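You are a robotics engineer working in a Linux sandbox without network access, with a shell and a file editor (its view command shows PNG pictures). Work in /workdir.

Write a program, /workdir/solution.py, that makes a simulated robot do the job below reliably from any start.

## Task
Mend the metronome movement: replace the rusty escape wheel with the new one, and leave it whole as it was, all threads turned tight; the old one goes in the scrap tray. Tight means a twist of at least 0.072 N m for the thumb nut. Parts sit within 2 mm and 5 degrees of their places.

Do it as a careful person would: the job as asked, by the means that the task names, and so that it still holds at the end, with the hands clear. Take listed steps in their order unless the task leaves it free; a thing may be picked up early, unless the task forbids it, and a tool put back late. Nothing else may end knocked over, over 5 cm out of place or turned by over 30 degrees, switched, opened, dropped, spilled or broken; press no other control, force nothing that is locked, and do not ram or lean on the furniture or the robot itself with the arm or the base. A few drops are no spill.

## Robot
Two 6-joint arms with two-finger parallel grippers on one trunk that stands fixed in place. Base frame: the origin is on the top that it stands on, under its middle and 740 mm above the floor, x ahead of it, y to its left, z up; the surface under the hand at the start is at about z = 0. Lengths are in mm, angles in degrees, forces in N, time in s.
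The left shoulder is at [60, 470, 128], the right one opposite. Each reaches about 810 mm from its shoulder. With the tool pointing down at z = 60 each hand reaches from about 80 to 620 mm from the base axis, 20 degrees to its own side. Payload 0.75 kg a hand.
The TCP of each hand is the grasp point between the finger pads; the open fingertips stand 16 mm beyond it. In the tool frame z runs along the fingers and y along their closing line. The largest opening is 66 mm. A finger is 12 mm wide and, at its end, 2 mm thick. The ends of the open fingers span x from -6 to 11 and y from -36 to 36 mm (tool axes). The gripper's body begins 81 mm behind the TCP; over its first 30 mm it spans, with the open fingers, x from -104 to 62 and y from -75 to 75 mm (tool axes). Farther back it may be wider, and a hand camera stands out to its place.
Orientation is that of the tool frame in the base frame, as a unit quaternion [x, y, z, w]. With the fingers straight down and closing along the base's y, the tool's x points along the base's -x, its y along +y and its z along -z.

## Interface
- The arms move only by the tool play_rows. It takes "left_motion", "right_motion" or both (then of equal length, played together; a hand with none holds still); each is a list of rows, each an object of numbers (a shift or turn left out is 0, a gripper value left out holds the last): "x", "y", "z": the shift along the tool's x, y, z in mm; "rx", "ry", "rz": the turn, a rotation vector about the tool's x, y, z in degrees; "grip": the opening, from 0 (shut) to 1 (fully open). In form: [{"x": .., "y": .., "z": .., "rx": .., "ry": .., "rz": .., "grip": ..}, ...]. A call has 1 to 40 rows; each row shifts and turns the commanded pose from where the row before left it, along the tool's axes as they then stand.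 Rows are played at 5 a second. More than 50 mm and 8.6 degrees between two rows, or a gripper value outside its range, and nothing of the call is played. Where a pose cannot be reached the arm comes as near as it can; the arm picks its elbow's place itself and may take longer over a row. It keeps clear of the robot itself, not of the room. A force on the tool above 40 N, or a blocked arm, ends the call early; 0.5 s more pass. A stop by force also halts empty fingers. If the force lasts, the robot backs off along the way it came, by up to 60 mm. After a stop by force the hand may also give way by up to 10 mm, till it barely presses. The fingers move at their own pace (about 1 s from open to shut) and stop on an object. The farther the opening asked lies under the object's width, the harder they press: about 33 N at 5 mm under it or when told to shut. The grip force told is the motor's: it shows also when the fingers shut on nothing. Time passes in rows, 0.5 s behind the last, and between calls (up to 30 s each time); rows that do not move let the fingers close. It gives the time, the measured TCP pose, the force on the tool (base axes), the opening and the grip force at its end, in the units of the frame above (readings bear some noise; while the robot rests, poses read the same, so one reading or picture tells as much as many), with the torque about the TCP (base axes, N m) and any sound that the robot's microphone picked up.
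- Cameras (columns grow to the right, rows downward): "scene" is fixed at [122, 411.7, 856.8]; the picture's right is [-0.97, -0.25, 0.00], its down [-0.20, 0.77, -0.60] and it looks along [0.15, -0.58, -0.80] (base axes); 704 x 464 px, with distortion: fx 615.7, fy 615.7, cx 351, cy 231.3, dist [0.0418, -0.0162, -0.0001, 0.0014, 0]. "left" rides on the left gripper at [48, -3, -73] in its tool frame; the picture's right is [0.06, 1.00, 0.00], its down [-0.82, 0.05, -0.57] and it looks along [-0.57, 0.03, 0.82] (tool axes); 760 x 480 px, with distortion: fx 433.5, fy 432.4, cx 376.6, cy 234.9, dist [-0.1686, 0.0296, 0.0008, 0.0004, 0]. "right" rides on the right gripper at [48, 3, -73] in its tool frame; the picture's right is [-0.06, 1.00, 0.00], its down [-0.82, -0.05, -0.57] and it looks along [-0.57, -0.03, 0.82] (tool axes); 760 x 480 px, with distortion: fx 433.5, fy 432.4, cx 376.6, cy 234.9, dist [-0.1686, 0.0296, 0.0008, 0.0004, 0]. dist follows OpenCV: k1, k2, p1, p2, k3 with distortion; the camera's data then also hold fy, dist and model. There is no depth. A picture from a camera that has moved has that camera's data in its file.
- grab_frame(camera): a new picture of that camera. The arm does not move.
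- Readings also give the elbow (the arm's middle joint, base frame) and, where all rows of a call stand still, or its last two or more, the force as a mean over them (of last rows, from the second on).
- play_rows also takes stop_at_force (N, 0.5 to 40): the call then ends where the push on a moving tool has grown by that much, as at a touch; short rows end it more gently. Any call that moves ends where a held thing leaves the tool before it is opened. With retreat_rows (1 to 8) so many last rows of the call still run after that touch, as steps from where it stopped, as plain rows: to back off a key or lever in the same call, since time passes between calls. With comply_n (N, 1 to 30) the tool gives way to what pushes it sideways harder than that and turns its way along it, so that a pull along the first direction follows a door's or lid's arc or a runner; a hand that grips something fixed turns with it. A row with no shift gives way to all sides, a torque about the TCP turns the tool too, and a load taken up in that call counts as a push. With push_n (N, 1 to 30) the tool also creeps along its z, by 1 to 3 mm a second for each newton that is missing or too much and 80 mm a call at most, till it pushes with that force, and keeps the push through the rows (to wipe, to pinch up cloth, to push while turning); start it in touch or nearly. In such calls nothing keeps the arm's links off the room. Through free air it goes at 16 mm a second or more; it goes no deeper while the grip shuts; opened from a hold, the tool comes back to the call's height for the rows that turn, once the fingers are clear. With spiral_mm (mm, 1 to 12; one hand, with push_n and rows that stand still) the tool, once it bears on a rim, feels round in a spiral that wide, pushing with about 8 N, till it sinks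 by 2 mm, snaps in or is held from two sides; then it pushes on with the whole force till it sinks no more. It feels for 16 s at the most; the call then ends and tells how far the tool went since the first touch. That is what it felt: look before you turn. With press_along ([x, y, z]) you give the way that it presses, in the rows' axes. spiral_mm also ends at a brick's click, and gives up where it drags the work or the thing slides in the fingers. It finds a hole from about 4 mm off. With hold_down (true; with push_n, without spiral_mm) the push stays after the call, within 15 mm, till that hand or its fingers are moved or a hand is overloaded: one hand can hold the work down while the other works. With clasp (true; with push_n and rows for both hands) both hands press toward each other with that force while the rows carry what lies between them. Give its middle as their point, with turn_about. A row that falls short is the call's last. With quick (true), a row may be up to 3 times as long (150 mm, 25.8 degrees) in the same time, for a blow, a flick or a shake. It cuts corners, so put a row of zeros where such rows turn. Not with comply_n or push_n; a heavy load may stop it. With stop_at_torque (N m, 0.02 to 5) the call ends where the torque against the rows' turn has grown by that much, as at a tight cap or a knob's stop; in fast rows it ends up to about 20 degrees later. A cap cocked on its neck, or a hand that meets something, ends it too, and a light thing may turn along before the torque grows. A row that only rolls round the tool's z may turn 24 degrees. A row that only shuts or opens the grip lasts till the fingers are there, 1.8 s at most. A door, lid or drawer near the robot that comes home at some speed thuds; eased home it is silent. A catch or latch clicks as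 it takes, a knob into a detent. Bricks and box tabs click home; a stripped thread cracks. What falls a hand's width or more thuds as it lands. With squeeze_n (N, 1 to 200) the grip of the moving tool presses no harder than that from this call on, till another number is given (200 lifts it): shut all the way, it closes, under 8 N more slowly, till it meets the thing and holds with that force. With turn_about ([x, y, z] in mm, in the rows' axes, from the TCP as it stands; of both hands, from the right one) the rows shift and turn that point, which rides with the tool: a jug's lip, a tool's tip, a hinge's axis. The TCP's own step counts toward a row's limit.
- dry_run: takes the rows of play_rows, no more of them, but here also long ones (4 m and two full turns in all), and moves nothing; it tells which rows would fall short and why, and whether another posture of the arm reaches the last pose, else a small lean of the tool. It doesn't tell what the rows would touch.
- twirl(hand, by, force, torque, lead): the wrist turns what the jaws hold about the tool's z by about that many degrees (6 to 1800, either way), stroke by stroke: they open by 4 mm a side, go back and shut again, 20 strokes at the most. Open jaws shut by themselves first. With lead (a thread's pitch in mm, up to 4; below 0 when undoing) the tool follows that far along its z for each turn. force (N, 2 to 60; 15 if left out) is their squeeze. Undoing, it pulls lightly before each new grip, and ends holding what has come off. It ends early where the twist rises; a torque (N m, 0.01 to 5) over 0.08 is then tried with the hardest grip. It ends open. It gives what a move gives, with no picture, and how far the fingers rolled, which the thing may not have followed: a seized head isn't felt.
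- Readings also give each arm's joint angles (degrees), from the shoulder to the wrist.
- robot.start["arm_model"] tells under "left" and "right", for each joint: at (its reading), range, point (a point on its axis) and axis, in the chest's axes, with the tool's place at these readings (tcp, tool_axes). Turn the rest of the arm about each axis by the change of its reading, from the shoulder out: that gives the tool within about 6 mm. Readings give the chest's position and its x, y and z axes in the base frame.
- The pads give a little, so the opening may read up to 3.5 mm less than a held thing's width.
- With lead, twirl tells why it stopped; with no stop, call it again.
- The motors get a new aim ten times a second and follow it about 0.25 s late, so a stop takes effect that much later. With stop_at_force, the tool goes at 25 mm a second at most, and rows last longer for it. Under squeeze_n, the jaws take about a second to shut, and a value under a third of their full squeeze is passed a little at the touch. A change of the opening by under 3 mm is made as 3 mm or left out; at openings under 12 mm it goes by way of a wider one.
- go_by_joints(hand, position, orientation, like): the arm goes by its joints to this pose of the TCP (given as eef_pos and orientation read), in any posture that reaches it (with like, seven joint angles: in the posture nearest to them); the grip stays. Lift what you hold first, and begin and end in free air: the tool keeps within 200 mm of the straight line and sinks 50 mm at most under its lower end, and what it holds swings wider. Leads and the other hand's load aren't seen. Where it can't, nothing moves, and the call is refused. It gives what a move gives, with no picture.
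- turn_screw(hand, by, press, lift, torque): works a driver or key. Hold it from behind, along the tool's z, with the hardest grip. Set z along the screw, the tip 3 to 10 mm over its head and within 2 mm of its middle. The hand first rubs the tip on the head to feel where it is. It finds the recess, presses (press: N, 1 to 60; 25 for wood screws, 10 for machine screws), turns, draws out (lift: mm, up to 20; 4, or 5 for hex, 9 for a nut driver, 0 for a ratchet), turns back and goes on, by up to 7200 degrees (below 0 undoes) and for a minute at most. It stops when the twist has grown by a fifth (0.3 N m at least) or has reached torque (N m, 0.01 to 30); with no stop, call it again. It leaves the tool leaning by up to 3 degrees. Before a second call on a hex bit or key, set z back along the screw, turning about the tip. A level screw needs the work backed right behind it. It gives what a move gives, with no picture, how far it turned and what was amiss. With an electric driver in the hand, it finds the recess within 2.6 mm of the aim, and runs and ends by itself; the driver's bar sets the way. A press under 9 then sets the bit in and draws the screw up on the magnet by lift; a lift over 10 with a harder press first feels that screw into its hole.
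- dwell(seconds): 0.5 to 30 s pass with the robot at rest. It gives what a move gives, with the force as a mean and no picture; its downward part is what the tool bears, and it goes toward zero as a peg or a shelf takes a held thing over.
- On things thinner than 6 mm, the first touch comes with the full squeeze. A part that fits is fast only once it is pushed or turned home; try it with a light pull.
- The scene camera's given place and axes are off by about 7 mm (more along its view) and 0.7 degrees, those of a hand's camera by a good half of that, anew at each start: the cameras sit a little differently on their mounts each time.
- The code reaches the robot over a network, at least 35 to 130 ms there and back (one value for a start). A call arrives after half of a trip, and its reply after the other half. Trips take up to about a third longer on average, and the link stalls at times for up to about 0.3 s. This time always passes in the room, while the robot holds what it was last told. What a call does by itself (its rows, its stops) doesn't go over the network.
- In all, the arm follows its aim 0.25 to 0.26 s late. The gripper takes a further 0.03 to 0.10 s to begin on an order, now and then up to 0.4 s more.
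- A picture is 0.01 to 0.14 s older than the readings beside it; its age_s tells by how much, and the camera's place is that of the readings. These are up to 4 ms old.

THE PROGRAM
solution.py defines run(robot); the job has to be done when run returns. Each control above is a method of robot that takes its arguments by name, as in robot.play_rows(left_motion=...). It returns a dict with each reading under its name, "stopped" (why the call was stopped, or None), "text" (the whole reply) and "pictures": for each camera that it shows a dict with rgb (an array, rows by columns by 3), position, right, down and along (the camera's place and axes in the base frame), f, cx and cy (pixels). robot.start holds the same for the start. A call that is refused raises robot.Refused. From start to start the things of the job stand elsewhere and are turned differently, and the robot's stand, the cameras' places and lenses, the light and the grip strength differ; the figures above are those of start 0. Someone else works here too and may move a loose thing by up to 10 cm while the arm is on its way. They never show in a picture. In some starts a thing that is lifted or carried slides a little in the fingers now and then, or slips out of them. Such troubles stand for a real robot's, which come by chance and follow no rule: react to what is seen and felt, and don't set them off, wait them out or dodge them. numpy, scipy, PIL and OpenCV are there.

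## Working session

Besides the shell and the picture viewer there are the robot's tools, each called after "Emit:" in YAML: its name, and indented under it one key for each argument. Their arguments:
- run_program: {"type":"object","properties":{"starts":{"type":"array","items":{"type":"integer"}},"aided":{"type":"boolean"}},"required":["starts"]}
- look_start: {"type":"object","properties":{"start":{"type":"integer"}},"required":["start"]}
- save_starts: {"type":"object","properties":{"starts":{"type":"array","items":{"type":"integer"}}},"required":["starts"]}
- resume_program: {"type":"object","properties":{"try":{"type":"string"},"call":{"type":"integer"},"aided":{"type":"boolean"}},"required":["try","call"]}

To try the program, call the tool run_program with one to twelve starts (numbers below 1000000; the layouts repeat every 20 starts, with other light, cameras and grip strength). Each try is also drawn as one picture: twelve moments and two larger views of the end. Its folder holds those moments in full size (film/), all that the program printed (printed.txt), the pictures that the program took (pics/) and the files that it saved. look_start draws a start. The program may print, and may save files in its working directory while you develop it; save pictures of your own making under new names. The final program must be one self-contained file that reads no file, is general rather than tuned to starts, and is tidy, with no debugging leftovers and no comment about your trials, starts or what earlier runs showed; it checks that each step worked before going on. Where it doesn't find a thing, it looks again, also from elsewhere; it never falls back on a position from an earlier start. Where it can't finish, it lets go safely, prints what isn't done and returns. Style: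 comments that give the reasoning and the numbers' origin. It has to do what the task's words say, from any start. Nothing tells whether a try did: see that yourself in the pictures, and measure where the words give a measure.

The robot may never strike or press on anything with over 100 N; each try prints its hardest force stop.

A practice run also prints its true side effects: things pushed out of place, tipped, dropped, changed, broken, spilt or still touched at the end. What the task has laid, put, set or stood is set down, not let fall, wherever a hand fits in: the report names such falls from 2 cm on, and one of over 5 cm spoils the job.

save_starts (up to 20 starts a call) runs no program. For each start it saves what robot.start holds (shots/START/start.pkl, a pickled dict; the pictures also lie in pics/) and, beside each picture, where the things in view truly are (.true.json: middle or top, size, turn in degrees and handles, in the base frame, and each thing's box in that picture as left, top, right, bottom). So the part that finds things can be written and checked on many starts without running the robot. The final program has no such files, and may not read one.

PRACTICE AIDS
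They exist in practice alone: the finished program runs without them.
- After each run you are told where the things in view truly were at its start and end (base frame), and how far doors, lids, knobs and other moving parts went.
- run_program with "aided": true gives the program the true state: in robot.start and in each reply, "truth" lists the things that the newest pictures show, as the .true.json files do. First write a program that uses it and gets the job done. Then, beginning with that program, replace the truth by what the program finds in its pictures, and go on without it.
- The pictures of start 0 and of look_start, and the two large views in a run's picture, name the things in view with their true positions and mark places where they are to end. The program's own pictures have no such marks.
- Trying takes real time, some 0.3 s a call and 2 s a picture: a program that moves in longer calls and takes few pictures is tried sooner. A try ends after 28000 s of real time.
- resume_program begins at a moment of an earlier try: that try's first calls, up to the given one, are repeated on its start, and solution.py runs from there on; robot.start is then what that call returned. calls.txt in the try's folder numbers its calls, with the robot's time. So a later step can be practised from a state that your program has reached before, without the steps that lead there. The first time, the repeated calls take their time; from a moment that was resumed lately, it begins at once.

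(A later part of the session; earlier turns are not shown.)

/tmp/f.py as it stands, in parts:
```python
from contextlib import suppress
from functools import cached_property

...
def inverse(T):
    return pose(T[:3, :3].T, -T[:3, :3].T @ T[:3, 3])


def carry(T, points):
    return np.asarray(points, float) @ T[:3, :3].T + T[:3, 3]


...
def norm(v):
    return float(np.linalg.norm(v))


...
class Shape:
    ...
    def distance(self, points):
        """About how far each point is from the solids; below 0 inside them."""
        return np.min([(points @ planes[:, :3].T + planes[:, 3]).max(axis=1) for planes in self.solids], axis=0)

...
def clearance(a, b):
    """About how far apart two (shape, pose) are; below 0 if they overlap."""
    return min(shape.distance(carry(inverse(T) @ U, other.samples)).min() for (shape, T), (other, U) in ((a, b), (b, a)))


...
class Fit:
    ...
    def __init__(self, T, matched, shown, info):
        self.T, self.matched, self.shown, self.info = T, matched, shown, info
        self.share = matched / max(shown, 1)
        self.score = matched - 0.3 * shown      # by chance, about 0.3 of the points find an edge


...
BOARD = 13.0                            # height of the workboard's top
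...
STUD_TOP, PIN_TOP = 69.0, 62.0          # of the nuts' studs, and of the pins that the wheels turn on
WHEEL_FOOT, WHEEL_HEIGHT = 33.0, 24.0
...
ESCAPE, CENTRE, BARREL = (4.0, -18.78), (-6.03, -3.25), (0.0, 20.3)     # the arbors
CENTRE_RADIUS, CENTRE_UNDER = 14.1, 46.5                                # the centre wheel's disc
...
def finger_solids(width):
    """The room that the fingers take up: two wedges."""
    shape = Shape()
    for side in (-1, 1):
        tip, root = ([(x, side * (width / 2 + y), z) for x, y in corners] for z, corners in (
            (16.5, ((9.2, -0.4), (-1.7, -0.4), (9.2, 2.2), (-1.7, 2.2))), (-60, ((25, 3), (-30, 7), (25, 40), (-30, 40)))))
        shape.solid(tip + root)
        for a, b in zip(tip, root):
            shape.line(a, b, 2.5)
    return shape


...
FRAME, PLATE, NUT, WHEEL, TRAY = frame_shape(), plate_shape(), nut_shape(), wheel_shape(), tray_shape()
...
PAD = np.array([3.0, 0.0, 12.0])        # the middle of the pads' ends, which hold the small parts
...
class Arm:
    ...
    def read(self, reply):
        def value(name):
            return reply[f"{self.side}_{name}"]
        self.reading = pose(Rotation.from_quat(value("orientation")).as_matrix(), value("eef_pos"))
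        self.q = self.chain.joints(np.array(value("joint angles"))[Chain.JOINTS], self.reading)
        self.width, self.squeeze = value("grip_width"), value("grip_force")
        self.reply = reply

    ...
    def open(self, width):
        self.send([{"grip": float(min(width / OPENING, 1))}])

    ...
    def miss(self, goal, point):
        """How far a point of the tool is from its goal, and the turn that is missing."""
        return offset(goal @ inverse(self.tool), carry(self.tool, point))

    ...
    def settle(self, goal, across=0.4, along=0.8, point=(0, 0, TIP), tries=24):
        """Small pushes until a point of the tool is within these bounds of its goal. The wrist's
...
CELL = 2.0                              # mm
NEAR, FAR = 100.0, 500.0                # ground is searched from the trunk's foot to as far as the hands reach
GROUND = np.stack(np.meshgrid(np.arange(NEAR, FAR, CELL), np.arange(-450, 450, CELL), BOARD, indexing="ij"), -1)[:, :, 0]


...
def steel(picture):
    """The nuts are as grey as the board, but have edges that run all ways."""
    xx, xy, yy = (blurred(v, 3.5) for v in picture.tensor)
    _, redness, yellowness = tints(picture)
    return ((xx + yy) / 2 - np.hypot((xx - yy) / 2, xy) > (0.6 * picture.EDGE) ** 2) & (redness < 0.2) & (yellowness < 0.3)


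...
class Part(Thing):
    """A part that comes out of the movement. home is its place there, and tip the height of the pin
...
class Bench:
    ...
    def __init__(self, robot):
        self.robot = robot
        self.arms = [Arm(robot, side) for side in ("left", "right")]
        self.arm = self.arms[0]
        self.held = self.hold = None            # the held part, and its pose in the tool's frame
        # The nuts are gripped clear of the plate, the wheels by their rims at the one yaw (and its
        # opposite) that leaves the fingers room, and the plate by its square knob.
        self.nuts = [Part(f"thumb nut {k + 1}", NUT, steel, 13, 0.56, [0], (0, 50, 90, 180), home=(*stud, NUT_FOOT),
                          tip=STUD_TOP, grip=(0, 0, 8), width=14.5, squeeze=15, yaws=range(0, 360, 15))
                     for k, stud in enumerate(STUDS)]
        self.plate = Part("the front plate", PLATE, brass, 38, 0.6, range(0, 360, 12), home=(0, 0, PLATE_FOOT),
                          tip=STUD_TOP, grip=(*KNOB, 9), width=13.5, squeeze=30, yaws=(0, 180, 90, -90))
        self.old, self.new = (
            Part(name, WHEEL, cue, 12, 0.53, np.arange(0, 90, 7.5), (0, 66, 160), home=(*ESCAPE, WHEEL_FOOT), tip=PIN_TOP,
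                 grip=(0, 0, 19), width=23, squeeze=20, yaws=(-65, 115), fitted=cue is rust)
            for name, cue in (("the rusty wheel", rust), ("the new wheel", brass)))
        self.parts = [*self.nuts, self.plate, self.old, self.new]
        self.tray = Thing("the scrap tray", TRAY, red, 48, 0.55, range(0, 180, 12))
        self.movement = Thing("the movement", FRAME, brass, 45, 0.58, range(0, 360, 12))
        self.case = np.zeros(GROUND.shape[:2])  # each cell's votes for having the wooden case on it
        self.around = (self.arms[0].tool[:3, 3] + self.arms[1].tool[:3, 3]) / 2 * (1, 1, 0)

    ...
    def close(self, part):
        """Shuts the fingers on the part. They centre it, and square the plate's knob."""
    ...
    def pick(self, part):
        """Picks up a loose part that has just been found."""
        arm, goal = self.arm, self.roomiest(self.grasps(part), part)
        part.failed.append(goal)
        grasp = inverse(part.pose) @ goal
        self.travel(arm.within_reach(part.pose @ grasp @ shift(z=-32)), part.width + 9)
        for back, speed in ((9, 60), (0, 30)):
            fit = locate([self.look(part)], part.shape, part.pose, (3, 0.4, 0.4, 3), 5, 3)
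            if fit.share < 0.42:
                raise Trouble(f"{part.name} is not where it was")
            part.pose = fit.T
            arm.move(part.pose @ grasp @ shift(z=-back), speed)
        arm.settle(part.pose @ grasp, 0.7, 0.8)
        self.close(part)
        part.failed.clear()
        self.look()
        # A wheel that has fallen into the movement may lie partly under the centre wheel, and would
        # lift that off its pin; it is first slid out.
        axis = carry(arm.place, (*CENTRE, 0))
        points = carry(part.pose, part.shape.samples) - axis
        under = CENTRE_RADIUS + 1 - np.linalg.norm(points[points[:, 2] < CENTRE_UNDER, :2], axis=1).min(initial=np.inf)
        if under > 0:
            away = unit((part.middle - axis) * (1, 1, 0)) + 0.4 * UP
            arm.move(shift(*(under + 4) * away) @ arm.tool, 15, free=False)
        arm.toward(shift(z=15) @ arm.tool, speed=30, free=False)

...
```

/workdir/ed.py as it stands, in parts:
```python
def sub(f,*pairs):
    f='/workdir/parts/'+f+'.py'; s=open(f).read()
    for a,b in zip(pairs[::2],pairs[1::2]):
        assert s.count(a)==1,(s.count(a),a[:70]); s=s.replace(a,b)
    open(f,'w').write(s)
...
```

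```bash
cd /workdir && cat ed.py && cp -r parts old/parts_037 && python - <<'E'
from ed import *
sub('10','from contextlib import suppress\n','''"""Replaces the rusty escape wheel of a metronome movement.

The three thumb nuts and the front plate come off and are parked on the board, the rusty wheel is set
down in the scrap tray, and the new wheel, the plate and the nuts go back, the nuts tightened by torque.

The arms are read millimetres and degrees off, while the parts fit their pins to about a millimetre.
So everything is measured in the working hand's camera, by laying wire models over the picture's edges,
and every look at the movement refines a calibration of that arm. A step that finds something amiss
raises Trouble; the hand is then drawn clear, looks afresh, and the step is begun again.
"""

from contextlib import suppress
''')
sub('20','''    return min(shape.distance(carry(inverse(T) @ U, other.samples)).min() for (shape, T), (other, U) in ((a, b), (b, a)))''',
'''    return min(shape.distance(carry(inverse(T) @ U, other.samples)).min()
               for (shape, T), (other, U) in ((a, b), (b, a)))''',
'self.T, self.matched, self.shown, self.info = T, matched, shown, info','self.T, self.shown, self.info = T, shown, info')
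sub('25','''            (16.5, ((9.2, -0.4), (-1.7, -0.4), (9.2, 2.2), (-1.7, 2.2))), (-60, ((25, 3), (-30, 7), (25, 40), (-30, 40)))))''',
'''            (16.5, ((9.2, -0.4), (-1.7, -0.4), (9.2, 2.2), (-1.7, 2.2))),
            (-60, ((25, 3), (-30, 7), (25, 40), (-30, 40)))))''')
sub('40','''GROUND = np.stack(np.meshgrid(np.arange(NEAR, FAR, CELL), np.arange(-450, 450, CELL), BOARD, indexing="ij"), -1)[:, :, 0]''',
'''GROUND = np.stack(np.meshgrid(np.arange(NEAR, FAR, CELL), np.arange(-450, 450, CELL), BOARD, indexing="ij"),
                  axis=-1)[:, :, 0]''',
'''    return ((xx + yy) / 2 - np.hypot((xx - yy) / 2, xy) > (0.6 * picture.EDGE) ** 2) & (redness < 0.2) & (yellowness < 0.3)''',
'''    weakest = (xx + yy) / 2 - np.hypot((xx - yy) / 2, xy)       # the tensor's smaller eigenvalue
    return (weakest > (0.6 * picture.EDGE) ** 2) & (redness < 0.2) & (yellowness < 0.3)''')
sub('50','''            Part(name, WHEEL, cue, 12, 0.53, np.arange(0, 90, 7.5), (0, 66, 160), home=(*ESCAPE, WHEEL_FOOT), tip=PIN_TOP,
                 grip=(0, 0, 19), width=23, squeeze=20, yaws=(-65, 115), fitted=cue is rust)''',
'''            Part(name, WHEEL, cue, 12, 0.53, np.arange(0, 90, 7.5), (0, 66, 160), home=(*ESCAPE, WHEEL_FOOT),
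                 tip=PIN_TOP, grip=(0, 0, 19), width=23, squeeze=20, yaws=(-65, 115), fitted=cue is rust)''',
'''        under = CENTRE_RADIUS + 1 - np.linalg.norm(points[points[:, 2] < CENTRE_UNDER, :2], axis=1).min(initial=np.inf)
''','''        low = points[points[:, 2] < CENTRE_UNDER, :2]
        under = CENTRE_RADIUS + 1 - np.linalg.norm(low, axis=1).min(initial=np.inf)
''',
'''        arm.settle(part.pose @ grasp, 0.7, 0.8)
        self.close(part)
''','''        try:
            arm.settle(part.pose @ grasp, 0.7, 0.8)
        except Trouble:
            # A finger may land on something beside the part. The pads' ends still reach it from 5 mm off.
            if norm(arm.miss(part.pose @ grasp, PAD)[:3]) > 5:
                raise
        self.close(part)
''')
E
python final.py /tmp/f.py; grep -n "matched" parts/*; cat harness.py h1.py
```

```text
def sub(f,*pairs):
    f='/workdir/parts/'+f+'.py'; s=open(f).read()
    for a,b in zip(pairs[::2],pairs[1::2]):
        assert s.count(a)==1,(s.count(a),a[:70]); s=s.replace(a,b)
    open(f,'w').write(s)
def block(f,start,end,new):
    """replace from start up to (not including) end"""
    f='/workdir/parts/'+f+'.py'; s=open(f).read()
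    assert s.count(start)==1,(s.count(start),start); i=s.index(start); j=len(s) if end is None else s.index(end,i+1)
    open(f,'w').write(s[:i]+new+s[j:])
undefined set()
unused {'_', 'run'}
unused attrs {'matched'}
lines 1920 long [(202, 121), (466, 123), (950, 121), (998, 123), (1145, 122), (1508, 121)]
parts/20_tracker.py:243:    def __init__(self, T, matched, shown, info):
parts/20_tracker.py:244:        self.T, self.matched, self.shown, self.info = T, matched, shown, info
parts/20_tracker.py:245:        self.share = matched / max(shown, 1)
parts/20_tracker.py:246:        self.score = matched - 0.3 * shown      # by chance, about 0.3 of the points find an edge

# ---- practice harness: lets go on purpose, to exercise the recoveries
_truth={'now':[]}
class Spy:
    def __init__(s,r): s.__dict__['r']=r
    def __getattr__(s,k): return getattr(s.r,k)
    def grab_frame(s,**k):
        o=s.r.grab_frame(**k); _truth['now']=o.get('truth') or []; return o
def told(name):
    key={'thu':'thumb nut','fro':'front plate','rus':'rusty','new':'new wheel','scr':'tray'}[name.replace('the ','')[:3]]
    return [(t.get('centre'),t.get('tilt'),t.get('yaw')) for t in _truth['now'] if key in t.get('name','') and 'centre' in t]
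_ex=Bench.examine
def _examine(self,thing,point):
    r=_ex(self,thing,point); log('TRUTH',r,told(thing.name)); return r
Bench.examine=_examine
def slip(job):
    arm=job.arm; log('SLIP',job.held.name,'at',(inverse(arm.place)@arm.tool@job.hold)[:3,3])
    arm.send([{"grip":float((job.held.width+12)/OPENING)}]); arm.send([{"grip":0.0}])
def trial(job,part,where,rng):
    state={'n':0}
    def dropping(part):
        if part.fitted and part is not job.old and state['n']: log('OUTCOME on its pin'); return
        job.bring(part,lambda: job.over(part),0)
        if part.fitted:
            if state['n']: log('OUTCOME on its pin'); return
            if part in job.nuts: job.unscrew(part)
            job.draw(part)
        if state['n']==0:
            state['n']=1; arm=job.arm
            home=carry(arm.place,part.home)
            if where in('board','tilted','lost'):
                a=rng.uniform(60,200); p=carry(arm.place,(0,0,0))+rotation((0,0,a))@(rng.uniform(85,115),0,0); p[0]=max(p[0],225); p[2]=KNOB_TOP+7
            elif where=='hover': p=home+np.r_[rng.normal(0,1.5,2),0]; p[2]=part.tip+rng.uniform(3,12)
            elif where=='edge': p=carry(arm.place,(rng.choice([-1,1])*rng.uniform(26,46),rng.uniform(-20,20),0)); p[2]=KNOB_TOP+7
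            else: p=home+np.r_[rng.normal(0,15,2),0]; p[2]=KNOB_TOP+7
            yaw=job.yaw_over(part)
            goal=job.standing(hand(p,yaw),p) if part.round else pose(arm.place[:3,:3],p)@inverse(job.hold)
            if where in('tilted','lost'): goal=shift(z=8)@arm.leaned(goal,p,rng.uniform(20,35) if part.round else 12,rng.uniform(-15,15))
            job.travel(arm.within_reach(goal))
            slip(job)
            if where=='lost': job.hold=inverse(arm.tool)@shift(70,60)@arm.tool@job.hold
            raise Trouble('SLIP '+where)
        log('OUTCOME held',told(part.name))
    job.attempt(dropping,part,tries=7)
def begin(robot):
    job=Job(Spy(robot)); rng=np.random.default_rng(int(abs(robot.start['left_eef_pos'][0]*1000+robot.start['right_eef_pos'][1]*77)))
    return job,rng
def run(robot):
    job,rng=begin(robot)
    mode=int(rng.integers(4)); log('MODE',mode)
    try:
        job.attempt(job.prepare)
        if mode<2:
            nut=job.nuts[int(rng.integers(3))]
            job.attempt(job.set_aside,nut)
            for where in rng.permutation(['hover','edge','over','board','over','edge']): trial(job,nut,where,rng)
            job.attempt(job.refit,nut)
        else:
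            for part in job.nuts[::-1]: job.attempt(job.set_aside,part)
            if mode==2:
                for where in rng.permutation(['over','hover','edge','over','edge','over']): trial(job,job.plate,where,rng)
                job.attempt(job.refit,job.plate)
            else:
                job.attempt(job.set_aside,job.plate)
                for where in rng.permutation(['hover','over','edge','over','over']): trial(job,job.old,where,rng)
                job.attempt(job.scrap)
        print('all recovered')
    except Trouble as t: print('gave up',t)Traceback (most recent call last):
  File "<stdin>", line 2, in <module>
  File "/workdir/ed.py", line 2, in sub
    f='/workdir/parts/'+f+'.py'; s=open(f).read()
                                   ~~~~^^^
FileNotFoundError: [Errno 2] No such file or directory: '/workdir/parts/10.py'
```

```bash
cd /workdir && python - <<'E'
s=open('ed.py').read()
s=s.replace("f='/workdir/parts/'+f+'.py'; s=open(f).read()","f=__import__('glob').glob('/workdir/parts/'+f+'*.py')[0]; s=open(f).read()")
open('ed.py','w').write(s)
E
python - <<'E'
from ed import *
sub('10','from contextlib import suppress\n','''"""Replaces the rusty escape wheel of a metronome movement.

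The three thumb nuts and the front plate come off and are parked on the board, the rusty wheel is set
down in the scrap tray, and the new wheel, the plate and the nuts go back, the nuts tightened by torque.

The arms are read millimetres and degrees off, while the parts fit their pins to about a millimetre.
So everything is measured in the working hand's camera, by laying wire models over the picture's edges,
and every look at the movement refines a calibration of that arm. A step that finds something amiss
raises Trouble; the hand is then drawn clear, looks afresh, and the step is begun again.
"""

from contextlib import suppress
''')
sub('20','''    return min(shape.distance(carry(inverse(T) @ U, other.samples)).min() for (shape, T), (other, U) in ((a, b), (b, a)))''',
'''    return min(shape.distance(carry(inverse(T) @ U, other.samples)).min()
               for (shape, T), (other, U) in ((a, b), (b, a)))''',
'self.T, self.matched, self.shown, self.info = T, matched, shown, info','self.T, self.shown, self.info = T, shown, info')
sub('25','''            (16.5, ((9.2, -0.4), (-1.7, -0.4), (9.2, 2.2), (-1.7, 2.2))), (-60, ((25, 3), (-30, 7), (25, 40), (-30, 40)))))''',
'''            (16.5, ((9.2, -0.4), (-1.7, -0.4), (9.2, 2.2), (-1.7, 2.2))),
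            (-60, ((25, 3), (-30, 7), (25, 40), (-30, 40)))))''')
sub('40','''GROUND = np.stack(np.meshgrid(np.arange(NEAR, FAR, CELL), np.arange(-450, 450, CELL), BOARD, indexing="ij"), -1)[:, :, 0]''',
'''GROUND = np.stack(np.meshgrid(np.arange(NEAR, FAR, CELL), np.arange(-450, 450, CELL), BOARD, indexing="ij"),
                  axis=-1)[:, :, 0]''',
'''    return ((xx + yy) / 2 - np.hypot((xx - yy) / 2, xy) > (0.6 * picture.EDGE) ** 2) & (redness < 0.2) & (yellowness < 0.3)''',
'''    weakest = (xx + yy) / 2 - np.hypot((xx - yy) / 2, xy)       # the tensor's smaller eigenvalue
    return (weakest > (0.6 * picture.EDGE) ** 2) & (redness < 0.2) & (yellowness < 0.3)''')
sub('50','''            Part(name, WHEEL, cue, 12, 0.53, np.arange(0, 90, 7.5), (0, 66, 160), home=(*ESCAPE, WHEEL_FOOT), tip=PIN_TOP,
                 grip=(0, 0, 19), width=23, squeeze=20, yaws=(-65, 115), fitted=cue is rust)''',
'''            Part(name, WHEEL, cue, 12, 0.53, np.arange(0, 90, 7.5), (0, 66, 160), home=(*ESCAPE, WHEEL_FOOT),
                 tip=PIN_TOP, grip=(0, 0, 19), width=23, squeeze=20, yaws=(-65, 115), fitted=cue is rust)''',
'''        under = CENTRE_RADIUS + 1 - np.linalg.norm(points[points[:, 2] < CENTRE_UNDER, :2], axis=1).min(initial=np.inf)
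''','''        low = points[points[:, 2] < CENTRE_UNDER, :2]
        under = CENTRE_RADIUS + 1 - np.linalg.norm(low, axis=1).min(initial=np.inf)
''',
'''        arm.settle(part.pose @ grasp, 0.7, 0.8)
        self.close(part)
''','''        try:
            arm.settle(part.pose @ grasp, 0.7, 0.8)
        except Trouble:
            # A finger may land on something beside the part. The pads' ends still reach it from 5 mm off.
            if norm(arm.miss(part.pose @ grasp, PAD)[:3]) > 5:
                raise
        self.close(part)
''')
E
python final.py /tmp/f.py; python build.py
```

```text
undefined set()
unused {None, '_', 'run'}
unused attrs set()
lines 1941 long [(1523, 121)]
```

Emit:
run_program:
  starts: [60,61,62,63,64,65,66,67,68,69,70,71]
  aided: false

```text
start 60: the program ran to its end; ended at 1695 s after 846 calls; force stops 0; side effects: none; picture: runs/038_start60/film.png
truly, at the start (base frame, mm): spring barrel middle [300.0, -10.0, 45.0], turned -90.0 degrees; centre wheel middle [294.0, -33.0, 45.0], turned -90.0 degrees; new wheel middle [181.0, -59.0, 12.0], turned -10.0 degrees; front plate middle [300.0, -30.0, 66.0], turned -90.0 degrees; thumb nut middle [279.0, 8.0, 66.0], turned -90.0 degrees; thumb nut middle [321.0, 8.0, 66.0], turned -90.0 degrees; thumb nut middle [281.0, -69.0, 66.0], turned -90.0 degrees; rusty escape wheel middle [304.0, -49.0, 45.0], turned -90.0 degrees; scrap tray top [380.0, -165.0, 17.0], turned -90.0 degrees; movement frame middle [300.0, -30.0, 41.0], turned -90.0 degrees; metronome workboard middle [335.0, -30.0, 13.0], turned -90.0 degrees; metronome case middle [388.0, -292.0, 58.0], turned 0.0 degrees; scrap tray middle [380.0, -165.0, 23.0], turned -90.0 degrees; metronome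 leaflet middle [613.0, -15.0, 133.0], turned -89.0 degrees
truly, at the end (base frame, mm): spring barrel middle [296.0, -12.0, 45.0], turned -87.0 degrees; centre wheel middle [291.0, -36.0, 45.0], turned -87.0 degrees; new wheel middle [302.0, -51.0, 45.0], turned -176.0 degrees; front plate middle [296.0, -33.0, 66.0], turned -87.0 degrees; thumb nut middle [274.0, 5.0, 66.0], turned 149.0 degrees; thumb nut middle [316.0, 7.0, 66.0], turned 67.0 degrees; thumb nut middle [280.0, -72.0, 66.0], turned 108.0 degrees; rusty escape wheel middle [381.0, -166.0, 29.0], turned -88.0 degrees; scrap tray top [381.0, -164.0, 17.0], turned -90.0 degrees; metronome case middle [388.0, -292.0, 58.0], turned 0.0 degrees; scrap tray middle [381.0, -164.0, 23.0], turned -90.0 degrees; movement frame middle [297.0, -32.0, 41.0], turned -87.0 degrees; metronome workboard middle [335.0, -30.0, 13.0], turned -90.0 degrees; teal t-shirt middle [308.0, -681.0, 32.0], its own corners (two of the hem, then the upper outer ends) [[229.0, -685.0, 1.0], [301.0, -677.0, 1.0], [358.0, -779.0, 1.0], [254.0, -604.0, 1.0]], the middle of its top edge [392.0, -703.0, 5.0], 20% lying open
Trying again: thumb nut 1 is not where it was.
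The movement is mended.

start 61: the program ran to its end; ended at 1535 s after 776 calls; force stops 0; side effects: none; picture: runs/038_start61/film.png
truly, at the start (base frame, mm): spring barrel middle [300.0, 90.0, 45.0], turned -90.0 degrees; centre wheel middle [294.0, 67.0, 45.0], turned -90.0 degrees; new wheel middle [180.0, -83.0, 12.0], turned 123.0 degrees; front plate middle [300.0, 70.0, 66.0], turned -90.0 degrees; thumb nut middle [279.0, 108.0, 66.0], turned -90.0 degrees; thumb nut middle [321.0, 108.0, 66.0], turned -90.0 degrees; thumb nut middle [281.0, 31.0, 66.0], turned -90.0 degrees; rusty escape wheel middle [304.0, 51.0, 45.0], turned -90.0 degrees; scrap tray top [380.0, -65.0, 17.0], turned -90.0 degrees; scrap tray middle [380.0, -65.0, 23.0], turned -90.0 degrees; metronome case middle [388.0, -192.0, 58.0], turned 0.0 degrees; movement frame middle [300.0, 70.0, 41.0], turned -90.0 degrees; metronome workboard middle [335.0, 70.0, 13.0], turned -90.0 degrees; metronome leaflet middle [612.0, 12.0, 133.0], turned -93.0 degrees
truly, at the end (base frame, mm): spring barrel middle [299.0, 92.0, 45.0], turned -91.0 degrees; centre wheel middle [292.0, 69.0, 45.0], turned -91.0 degrees; front plate middle [299.0, 72.0, 66.0], turned -91.0 degrees; thumb nut middle [278.0, 110.0, 66.0], turned 54.0 degrees; thumb nut middle [320.0, 110.0, 66.0], turned -31.0 degrees; thumb nut middle [279.0, 33.0, 66.0], turned 102.0 degrees; rusty escape wheel middle [368.0, -43.0, 29.0], turned -88.0 degrees; scrap tray top [379.0, -64.0, 17.0], turned -90.0 degrees; metronome case middle [388.0, -192.0, 58.0], turned 0.0 degrees; teal t-shirt middle [308.0, -581.0, 32.0], its own corners (two of the hem, then the upper outer ends) [[229.0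, -585.0, 1.0], [301.0, -577.0, 1.0], [358.0, -679.0, 1.0], [253.0, -504.0, 1.0]], the middle of its top edge [392.0, -603.0, 5.0], 20% lying open; movement frame middle [298.0, 72.0, 41.0], turned -91.0 degrees; metronome workboard middle [335.0, 70.0, 13.0], turned -90.0 degrees; scrap tray middle [379.0, -64.0, 23.0], turned -90.0 degrees
The movement is mended.

start 62: the program ran to its end; ended at 1566 s after 789 calls; force stops 0; side effects: none; picture: runs/038_start62/film.png
truly, at the start (base frame, mm): spring barrel middle [300.0, 90.0, 45.0], turned -90.0 degrees; centre wheel middle [294.0, 67.0, 45.0], turned -90.0 degrees; new wheel middle [215.0, -92.0, 25.0], turned 103.0 degrees; front plate middle [300.0, 70.0, 66.0], turned -90.0 degrees; thumb nut middle [279.0, 108.0, 66.0], turned -90.0 degrees; thumb nut middle [321.0, 108.0, 66.0], turned -90.0 degrees; thumb nut middle [281.0, 31.0, 66.0], turned -90.0 degrees; rusty escape wheel middle [304.0, 51.0, 45.0], turned -90.0 degrees; scrap tray top [385.0, -43.0, 17.0], turned -179.0 degrees; metronome case middle [387.0, -192.0, 58.0], turned 0.0 degrees; scrap tray middle [385.0, -43.0, 23.0], turned -179.0 degrees; movement frame middle [300.0, 70.0, 41.0], turned -90.0 degrees; metronome workboard middle [335.0, 70.0, 13.0], turned -90.0 degrees; metronome leaflet middle [616.0, 73.0, 133.0], turned -89.0 degrees
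truly, at the end (base frame, mm): spring barrel middle [299.0, 91.0, 45.0], turned -90.0 degrees; centre wheel middle [293.0, 67.0, 45.0], turned -90.0 degrees; front plate middle [299.0, 70.0, 66.0], turned -90.0 degrees; thumb nut middle [278.0, 109.0, 66.0], turned 70.0 degrees; thumb nut middle [320.0, 109.0, 66.0], turned -77.0 degrees; thumb nut middle [280.0, 32.0, 66.0], turned 18.0 degrees; rusty escape wheel middle [363.0, -31.0, 29.0], turned -85.0 degrees; scrap tray top [385.0, -43.0, 17.0], turned -179.0 degrees; metronome case middle [388.0, -192.0, 58.0], turned 0.0 degrees; teal t-shirt middle [308.0, -581.0, 32.0], its own corners (two of the hem, then the upper outer ends) [[229.0, -585.0, 1.0], [301.0, -577.0, 1.0], [357.0, -679.0, 1.0], [253.0, -504.0, 1.0]], the middle of its top edge [392.0, -603.0, 5.0], 20% lying open; movement frame middle [299.0, 71.0, 41.0], turned -90.0 degrees; metronome workboard middle [335.0, 70.0, 13.0], turned -90.0 degrees; scrap tray middle [385.0, -43.0, 23.0], turned -179.0 degrees; metronome leaflet middle [616.0, 73.0, 133.0], turned -89.0 degrees
The movement is mended.

start 63: the program ran to its end; ended at 1721 s after 840 calls; force stops 0; side effects: none; picture: runs/038_start63/film.png
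truly, at the start (base frame, mm): spring barrel middle [300.0, 40.0, 45.0], turned -90.0 degrees; new wheel middle [237.0, -83.0, 25.0], turned -103.0 degrees; front plate middle [300.0, 20.0, 66.0], turned -90.0 degrees; thumb nut middle [279.0, 58.0, 66.0], turned -90.0 degrees; thumb nut middle [321.0, 58.0, 66.0], turned -90.0 degrees; thumb nut middle [281.0, -19.0, 66.0], turned -90.0 degrees; rusty escape wheel middle [304.0, 1.0, 45.0], turned -90.0 degrees; scrap tray top [380.0, -115.0, 17.0], turned -90.0 degrees; metronome case middle [387.0, -242.0, 58.0], turned 0.0 degrees; scrap tray middle [380.0, -115.0, 23.0], turned -90.0 degrees; movement frame middle [300.0, 20.0, 41.0], turned -90.0 degrees; metronome workboard middle [335.0, 20.0, 13.0], turned -90.0 degrees; metronome leaflet middle [611.0, -73.0, 133.0], turned -91.0 degrees
truly, at the end (base frame, mm): new wheel middle [303.0, 0.0, 45.0], turned -180.0 degrees; front plate middle [299.0, 19.0, 66.0], turned -90.0 degrees; thumb nut middle [279.0, 58.0, 66.0], turned 105.0 degrees; thumb nut middle [321.0, 57.0, 66.0], turned -14.0 degrees; thumb nut middle [280.0, -19.0, 66.0], turned 7.0 degrees; rusty escape wheel middle [377.0, -115.0, 29.0], turned -87.0 degrees; scrap tray top [380.0, -115.0, 17.0], turned -90.0 degrees; metronome case middle [388.0, -242.0, 58.0], turned 0.0 degrees; scrap tray middle [380.0, -115.0, 23.0], turned -90.0 degrees; teal t-shirt middle [308.0, -631.0, 32.0], its own corners (two of the hem, then the upper outer ends) [[229.0, -635.0, 1.0], [301.0, -627.0, 1.0], [357.0, -729.0, 1.0], [253.0, -554.0, 1.0]], the middle of its top edge [392.0, -653.0, 5.0], 20% lying open; movement frame middle [300.0, 20.0, 41.0], turned -90.0 degrees; metronome workboard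 middle [335.0, 20.0, 13.0], turned -90.0 degrees; metronome leaflet middle [611.0, -73.0, 133.0], turned -91.0 degrees
Trying again: the new wheel is not where it was.
The movement is mended.

start 64: the program ran to its end; ended at 1576 s after 775 calls; force stops 0; side effects: none; picture: runs/038_start64/film.png
truly, at the start (base frame, mm): spring barrel middle [300.0, 90.0, 45.0], turned -90.0 degrees; centre wheel middle [294.0, 67.0, 45.0], turned -90.0 degrees; new wheel middle [260.0, -23.0, 25.0], turned -144.0 degrees; front plate middle [300.0, 70.0, 66.0], turned -90.0 degrees; thumb nut middle [279.0, 108.0, 66.0], turned -90.0 degrees; thumb nut middle [321.0, 108.0, 66.0], turned -90.0 degrees; thumb nut middle [281.0, 31.0, 66.0], turned -90.0 degrees; rusty escape wheel middle [304.0, 51.0, 45.0], turned -90.0 degrees; scrap tray top [380.0, -65.0, 17.0], turned -90.0 degrees; metronome case middle [387.0, -192.0, 58.0], turned 0.0 degrees; scrap tray middle [380.0, -65.0, 23.0], turned -90.0 degrees; movement frame middle [300.0, 70.0, 41.0], turned -90.0 degrees; metronome workboard middle [335.0, 70.0, 13.0], turned -90.0 degrees; metronome leaflet middle [611.0, 29.0, 133.0], turned -93.0 degrees
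truly, at the end (base frame, mm): spring barrel middle [300.0, 89.0, 45.0], turned -90.0 degrees; centre wheel middle [294.0, 66.0, 45.0], turned -90.0 degrees; front plate middle [300.0, 69.0, 66.0], turned -90.0 degrees; thumb nut middle [280.0, 107.0, 66.0], turned 65.0 degrees; thumb nut middle [322.0, 107.0, 66.0], turned -54.0 degrees; thumb nut middle [281.0, 30.0, 66.0], turned 106.0 degrees; rusty escape wheel middle [385.0, -34.0, 25.0], turned -147.0 degrees; scrap tray top [381.0, -66.0, 17.0], turned -90.0 degrees; metronome case middle [388.0, -192.0, 58.0], turned 0.0 degrees; teal t-shirt middle [308.0, -581.0, 32.0], its own corners (two of the hem, then the upper outer ends) [[229.0, -585.0, 1.0], [301.0, -577.0, 1.0], [357.0, -679.0, 1.0], [253.0, -504.0, 1.0]], the middle of its top edge [392.0, -603.0, 5.0], 20% lying open; movement frame middle [300.0, 69.0, 41.0], turned -90.0 degrees; metronome workboard middle [335.0, 70.0, 13.0], turned -90.0 degrees; scrap tray middle [381.0, -66.0, 23.0], turned -90.0 degrees
The movement is mended.

start 65: the program ran to its end; ended at 1573 s after 839 calls; force stops 0; side effects: none; picture: runs/038_start65/film.png
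truly, at the start (base frame, mm): spring barrel middle [300.0, 90.0, 45.0], turned -90.0 degrees; new wheel middle [187.0, -89.0, 25.0], turned -33.0 degrees; front plate middle [300.0, 70.0, 66.0], turned -90.0 degrees; thumb nut middle [279.0, 108.0, 66.0], turned -90.0 degrees; thumb nut middle [321.0, 108.0, 66.0], turned -90.0 degrees; thumb nut middle [281.0, 31.0, 66.0], turned -90.0 degrees; rusty escape wheel middle [304.0, 51.0, 45.0], turned -90.0 degrees; scrap tray top [380.0, -65.0, 17.0], turned -90.0 degrees; metronome case middle [387.0, -192.0, 58.0], turned 0.0 degrees; scrap tray middle [380.0, -65.0, 23.0], turned -90.0 degrees; movement frame middle [300.0, 70.0, 41.0], turned -90.0 degrees; metronome workboard middle [335.0, 70.0, 13.0], turned -90.0 degrees; metronome leaflet middle [608.0, 103.0, 133.0], turned -92.0 degrees
truly, at the end (base frame, mm): spring barrel middle [299.0, 91.0, 45.0], turned -91.0 degrees; centre wheel middle [293.0, 67.0, 45.0], turned -91.0 degrees; front plate middle [299.0, 70.0, 66.0], turned -91.0 degrees; thumb nut middle [279.0, 109.0, 66.0], turned 89.0 degrees; thumb nut middle [321.0, 108.0, 66.0], turned 32.0 degrees; thumb nut middle [279.0, 32.0, 66.0], turned 56.0 degrees; rusty escape wheel middle [366.0, -42.0, 29.0], turned -88.0 degrees; scrap tray top [380.0, -65.0, 17.0], turned -90.0 degrees; metronome case middle [388.0, -192.0, 58.0], turned 0.0 degrees; teal t-shirt middle [308.0, -581.0, 32.0], its own corners (two of the hem, then the upper outer ends) [[229.0, -585.0, 1.0], [301.0, -577.0, 1.0], [357.0, -679.0, 1.0], [253.0, -504.0, 1.0]], the middle of its top edge [392.0, -603.0, 5.0], 20% lying open; movement frame middle [299.0, 71.0, 41.0], turned -91.0 degrees; metronome workboard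 middle [335.0, 70.0, 13.0], turned -90.0 degrees; scrap tray middle [380.0, -65.0, 23.0], turned -90.0 degrees; metronome leaflet middle [608.0, 103.0, 133.0], turned -92.0 degrees
The movement is mended.

start 66: the program ran to its end; ended at 1583 s after 812 calls; force stops 0; side effects: none; picture: runs/038_start66/film.png
truly, at the start (base frame, mm): new wheel middle [173.0, -85.0, 8.0], turned -16.0 degrees; front plate middle [300.0, 70.0, 66.0], turned -90.0 degrees; thumb nut middle [279.0, 108.0, 66.0], turned -90.0 degrees; thumb nut middle [321.0, 108.0, 66.0], turned -90.0 degrees; thumb nut middle [281.0, 31.0, 66.0], turned -90.0 degrees; rusty escape wheel middle [304.0, 51.0, 45.0], turned -90.0 degrees; scrap tray top [380.0, -65.0, 17.0], turned -90.0 degrees; scrap tray middle [380.0, -65.0, 23.0], turned -90.0 degrees; metronome case middle [387.0, -192.0, 58.0], turned 0.0 degrees; movement frame middle [300.0, 70.0, 41.0], turned -90.0 degrees; metronome workboard middle [335.0, 70.0, 13.0], turned -90.0 degrees; metronome leaflet middle [607.0, 10.0, 133.0], turned -93.0 degrees
truly, at the end (base frame, mm): new wheel middle [304.0, 50.0, 45.0], turned 4.0 degrees; front plate middle [301.0, 69.0, 66.0], turned -91.0 degrees; thumb nut middle [280.0, 107.0, 66.0], turned 113.0 degrees; thumb nut middle [322.0, 106.0, 66.0], turned -7.0 degrees; thumb nut middle [280.0, 30.0, 66.0], turned 2.0 degrees; rusty escape wheel middle [368.0, -41.0, 29.0], turned -95.0 degrees; scrap tray top [380.0, -66.0, 17.0], turned -90.0 degrees; metronome case middle [388.0, -193.0, 58.0], turned 0.0 degrees; teal t-shirt middle [308.0, -581.0, 32.0], its own corners (two of the hem, then the upper outer ends) [[229.0, -585.0, 1.0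], [301.0, -577.0, 1.0], [357.0, -679.0, 1.0], [253.0, -504.0, 1.0]], the middle of its top edge [392.0, -603.0, 5.0], 20% lying open; movement frame middle [300.0, 69.0, 41.0], turned -91.0 degrees; metronome workboard middle [335.0, 69.0, 13.0], turned -90.0 degrees; scrap tray middle [380.0, -66.0, 23.0], turned -90.0 degrees
The movement is mended.

start 67: the program ran to its end; ended at 1473 s after 729 calls; force stops 0; side effects: none; picture: runs/038_start67/film.png
truly, at the start (base frame, mm): spring barrel middle [300.0, 90.0, 45.0], turned -90.0 degrees; centre wheel middle [294.0, 67.0, 45.0], turned -90.0 degrees; new wheel middle [201.0, -51.0, 25.0], turned 117.0 degrees; front plate middle [300.0, 70.0, 66.0], turned -90.0 degrees; thumb nut middle [279.0, 108.0, 66.0], turned -90.0 degrees; thumb nut middle [321.0, 108.0, 66.0], turned -90.0 degrees; thumb nut middle [281.0, 31.0, 66.0], turned -90.0 degrees; rusty escape wheel middle [304.0, 51.0, 45.0], turned -90.0 degrees; scrap tray top [380.0, -65.0, 17.0], turned -90.0 degrees; scrap tray middle [380.0, -65.0, 23.0], turned -90.0 degrees; metronome case middle [388.0, -192.0, 58.0], turned 0.0 degrees; movement frame middle [300.0, 70.0, 41.0], turned -90.0 degrees; metronome workboard middle [335.0, 70.0, 13.0], turned -90.0 degrees; metronome leaflet middle [605.0, 94.0, 133.0], turned -90.0 degrees
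truly, at the end (base frame, mm): spring barrel middle [299.0, 90.0, 45.0], turned -91.0 degrees; centre wheel middle [293.0, 67.0, 45.0], turned -91.0 degrees; front plate middle [299.0, 70.0, 66.0], turned -91.0 degrees; thumb nut middle [278.0, 109.0, 66.0], turned 75.0 degrees; thumb nut middle [320.0, 108.0, 66.0], turned -8.0 degrees; thumb nut middle [279.0, 32.0, 66.0], turned 96.0 degrees; rusty escape wheel middle [366.0, -43.0, 29.0], turned -87.0 degrees; scrap tray top [381.0, -66.0, 17.0], turned -90.0 degrees; metronome case middle [388.0, -192.0, 58.0], turned 0.0 degrees; teal t-shirt middle [308.0, -581.0, 32.0], its own corners (two of the hem, then the upper outer ends) [[229.0, -585.0, 1.0], [301.0, -577.0, 1.0], [358.0, -679.0, 1.0], [253.0, -504.0, 1.0]], the middle of its top edge [392.0, -603.0, 5.0], 20% lying open; movement frame middle [299.0, 71.0, 41.0], turned -91.0 degrees; metronome workboard middle [335.0, 70.0, 13.0], turned -90.0 degrees; scrap tray middle [381.0, -66.0, 23.0], turned -90.0 degrees; metronome leaflet middle [605.0, 94.0, 133.0], turned -90.0 degrees
The movement is mended.

start 68: the program ran to its end; ended at 1672 s after 832 calls; force stops 0; side effects: none; picture: runs/038_start68/film.png
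truly, at the start (base frame, mm): spring barrel middle [300.0, 40.0, 45.0], turned -90.0 degrees; centre wheel middle [294.0, 17.0, 45.0], turned -90.0 degrees; new wheel middle [203.0, -86.0, 25.0], turned -29.0 degrees; front plate middle [300.0, 20.0, 66.0], turned -90.0 degrees; thumb nut middle [279.0, 58.0, 66.0], turned -90.0 degrees; thumb nut middle [321.0, 58.0, 66.0], turned -90.0 degrees; thumb nut middle [281.0, -19.0, 66.0], turned -90.0 degrees; rusty escape wheel middle [304.0, 1.0, 45.0], turned -90.0 degrees; scrap tray top [380.0, -115.0, 17.0], turned -90.0 degrees; metronome case middle [387.0, -242.0, 58.0], turned 0.0 degrees; scrap tray middle [380.0, -115.0, 23.0], turned -90.0 degrees; movement frame middle [300.0, 20.0, 41.0], turned -90.0 degrees; metronome workboard middle [335.0, 20.0, 13.0], turned -90.0 degrees; metronome leaflet middle [622.0, 27.0, 133.0], turned -90.0 degrees
truly, at the end (base frame, mm): spring barrel middle [300.0, 40.0, 45.0], turned -91.0 degrees; centre wheel middle [293.0, 17.0, 45.0], turned -91.0 degrees; front plate middle [300.0, 19.0, 66.0], turned -91.0 degrees; thumb nut middle [279.0, 58.0, 66.0], turned 93.0 degrees; thumb nut middle [321.0, 58.0, 66.0], turned -12.0 degrees; thumb nut middle [280.0, -19.0, 66.0], turned 22.0 degrees; rusty escape wheel middle [377.0, -118.0, 29.0], turned -85.0 degrees; scrap tray top [380.0, -115.0, 17.0], turned -90.0 degrees; metronome case middle [388.0, -242.0, 58.0], turned 0.0 degrees; scrap tray middle [380.0, -115.0, 23.0], turned -90.0 degrees; teal t-shirt middle [308.0, -631.0, 32.0], its own corners (two of the hem, then the upper outer ends) [[229.0, -635.0, 1.0], [301.0, -627.0, 1.0], [357.0, -729.0, 1.0], [253.0, -554.0, 1.0]], the middle of its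 top edge [392.0, -653.0, 5.0], 20% lying open; movement frame middle [299.0, 20.0, 41.0], turned -91.0 degrees; metronome workboard middle [335.0, 20.0, 13.0], turned -90.0 degrees; white plug middle [295.0, 671.0, 6.0], turned 165.0 degrees
The movement is mended.

start 69: the program ran to its end; ended at 1520 s after 740 calls; force stops 0; side effects: none; picture: runs/038_start69/film.png
truly, at the start (base frame, mm): spring barrel middle [300.0, 140.0, 45.0], turned -90.0 degrees; new wheel middle [279.0, 31.0, 25.0], turned 66.0 degrees; front plate middle [300.0, 120.0, 66.0], turned -90.0 degrees; thumb nut middle [279.0, 158.0, 66.0], turned -90.0 degrees; thumb nut middle [321.0, 158.0, 66.0], turned -90.0 degrees; thumb nut middle [281.0, 81.0, 66.0], turned -90.0 degrees; rusty escape wheel middle [304.0, 101.0, 45.0], turned -90.0 degrees; scrap tray top [364.0, -12.0, 17.0], turned 12.0 degrees; scrap tray middle [364.0, -12.0, 23.0], turned 12.0 degrees; metronome case middle [388.0, -142.0, 58.0], turned 0.0 degrees; movement frame middle [300.0, 120.0, 41.0], turned -90.0 degrees; metronome workboard middle [335.0, 120.0, 13.0], turned -90.0 degrees; metronome leaflet middle [612.0, 48.0, 133.0], turned -89.0 degrees
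truly, at the end (base frame, mm): front plate middle [300.0, 119.0, 66.0], turned -90.0 degrees; thumb nut middle [279.0, 158.0, 66.0], turned 48.0 degrees; thumb nut middle [321.0, 158.0, 66.0], turned -36.0 degrees; thumb nut middle [281.0, 81.0, 66.0], turned 5.0 degrees; rusty escape wheel middle [365.0, -13.0, 29.0], turned -85.0 degrees; scrap tray top [365.0, -13.0, 17.0], turned 12.0 degrees; metronome case middle [388.0, -142.0, 58.0], turned 0.0 degrees; teal t-shirt middle [308.0, -531.0, 32.0], its own corners (two of the hem, then the upper outer ends) [[229.0, -535.0, 1.0], [301.0, -527.0, 1.0], [358.0, -629.0, 1.0], [253.0, -454.0, 1.0]], the middle of its top edge [392.0, -553.0, 5.0], 20% lying open; movement frame middle [300.0, 120.0, 41.0], turned -90.0 degrees; metronome workboard middle [335.0, 120.0, 13.0], turned -90.0 degrees; scrap tray middle [365.0, -13.0, 23.0], turned 12.0 degrees
The movement is mended.

start 70: the program ran to its end; ended at 1678 s after 821 calls; force stops 0; side effects: none; picture: runs/038_start70/film.png
truly, at the start (base frame, mm): spring barrel middle [300.0, 40.0, 45.0], turned -90.0 degrees; centre wheel middle [294.0, 17.0, 45.0], turned -90.0 degrees; new wheel middle [241.0, -146.0, 25.0], turned -86.0 degrees; front plate middle [300.0, 20.0, 66.0], turned -90.0 degrees; thumb nut middle [279.0, 58.0, 66.0], turned -90.0 degrees; thumb nut middle [321.0, 58.0, 66.0], turned -90.0 degrees; thumb nut middle [281.0, -19.0, 66.0], turned -90.0 degrees; rusty escape wheel middle [304.0, 1.0, 45.0], turned -90.0 degrees; scrap tray top [405.0, 55.0, 17.0], turned -96.0 degrees; metronome case middle [388.0, -242.0, 58.0], turned 0.0 degrees; movement frame middle [300.0, 20.0, 41.0], turned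 -90.0 degrees; scrap tray middle [405.0, 55.0, 23.0], turned -96.0 degrees; metronome workboard middle [335.0, 20.0, 13.0], turned -90.0 degrees; metronome leaflet middle [604.0, 59.0, 133.0], turned -92.0 degrees
truly, at the end (base frame, mm): spring barrel middle [299.0, 40.0, 45.0], turned -90.0 degrees; centre wheel middle [293.0, 17.0, 45.0], turned -90.0 degrees; front plate middle [299.0, 20.0, 66.0], turned -91.0 degrees; thumb nut middle [278.0, 58.0, 66.0], turned 88.0 degrees; thumb nut middle [320.0, 58.0, 66.0], turned -12.0 degrees; thumb nut middle [280.0, -19.0, 66.0], turned 7.0 degrees; rusty escape wheel middle [403.0, 54.0, 29.0], turned -85.0 degrees; scrap tray top [405.0, 55.0, 17.0], turned -96.0 degrees; metronome case middle [388.0, -242.0, 58.0], turned 0.0 degrees; scrap tray middle [405.0, 55.0, 23.0], turned -96.0 degrees; teal t-shirt middle [308.0, -631.0, 32.0], its own corners (two of the hem, then the upper outer ends) [[229.0, -635.0, 1.0], [301.0, -627.0, 1.0], [358.0, -729.0, 1.0], [253.0, -554.0, 1.0]], the middle of its top edge [392.0, -653.0, 5.0], 20% lying open; movement frame middle [299.0, 20.0, 41.0], turned -90.0 degrees; metronome workboard middle [335.0, 20.0, 13.0], turned -90.0 degrees; white plug middle [295.0, 671.0, 6.0], turned 165.0 degrees; white plug middle [255.0, 671.0, 6.0], turned 121.0 degrees; green plug middle [225.0, 663.0, 7.0], turned 166.0 degrees
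The movement is mended.

start 71: the program ran to its end; ended at 1601 s after 791 calls; force stops 0; side effects: none; picture: runs/038_start71/film.png
truly, at the start (base frame, mm): spring barrel middle [300.0, 40.0, 45.0], turned -90.0 degrees; centre wheel middle [294.0, 17.0, 45.0], turned -90.0 degrees; new wheel middle [283.0, -69.0, 25.0], turned 100.0 degrees; front plate middle [300.0, 20.0, 66.0], turned -90.0 degrees; thumb nut middle [279.0, 58.0, 66.0], turned -90.0 degrees; thumb nut middle [321.0, 58.0, 66.0], turned -90.0 degrees; thumb nut middle [281.0, -19.0, 66.0], turned -90.0 degrees; rusty escape wheel middle [304.0, 1.0, 45.0], turned -90.0 degrees; scrap tray top [380.0, -115.0, 17.0], turned -90.0 degrees; metronome case middle [387.0, -242.0, 58.0], turned 0.0 degrees; scrap tray middle [380.0, -115.0, 23.0], turned -90.0 degrees; movement frame middle [300.0, 20.0, 41.0], turned -90.0 degrees; metronome workboard middle [335.0, 20.0, 13.0], turned -90.0 degrees; metronome leaflet middle [599.0, 34.0, 133.0], turned -90.0 degrees
truly, at the end (base frame, mm): spring barrel middle [299.0, 40.0, 45.0], turned -91.0 degrees; centre wheel middle [293.0, 16.0, 45.0], turned -91.0 degrees; front plate middle [299.0, 19.0, 66.0], turned -91.0 degrees; thumb nut middle [279.0, 58.0, 66.0], turned 90.0 degrees; thumb nut middle [321.0, 58.0, 66.0], turned -9.0 degrees; thumb nut middle [280.0, -19.0, 66.0], turned 16.0 degrees; rusty escape wheel middle [379.0, -116.0, 29.0], turned -96.0 degrees; scrap tray top [380.0, -115.0, 17.0], turned -90.0 degrees; metronome case middle [388.0, -242.0, 58.0], turned 0.0 degrees; scrap tray middle [380.0, -115.0, 23.0], turned -90.0 degrees; teal t-shirt middle [308.0, -631.0, 32.0], its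 own corners (two of the hem, then the upper outer ends) [[229.0, -635.0, 1.0], [301.0, -627.0, 1.0], [357.0, -729.0, 1.0], [253.0, -554.0, 1.0]], the middle of its top edge [392.0, -653.0, 5.0], 20% lying open; movement frame middle [299.0, 20.0, 41.0], turned -91.0 degrees; metronome workboard middle [335.0, 20.0, 13.0], turned -90.0 degrees
The movement is mended.
```

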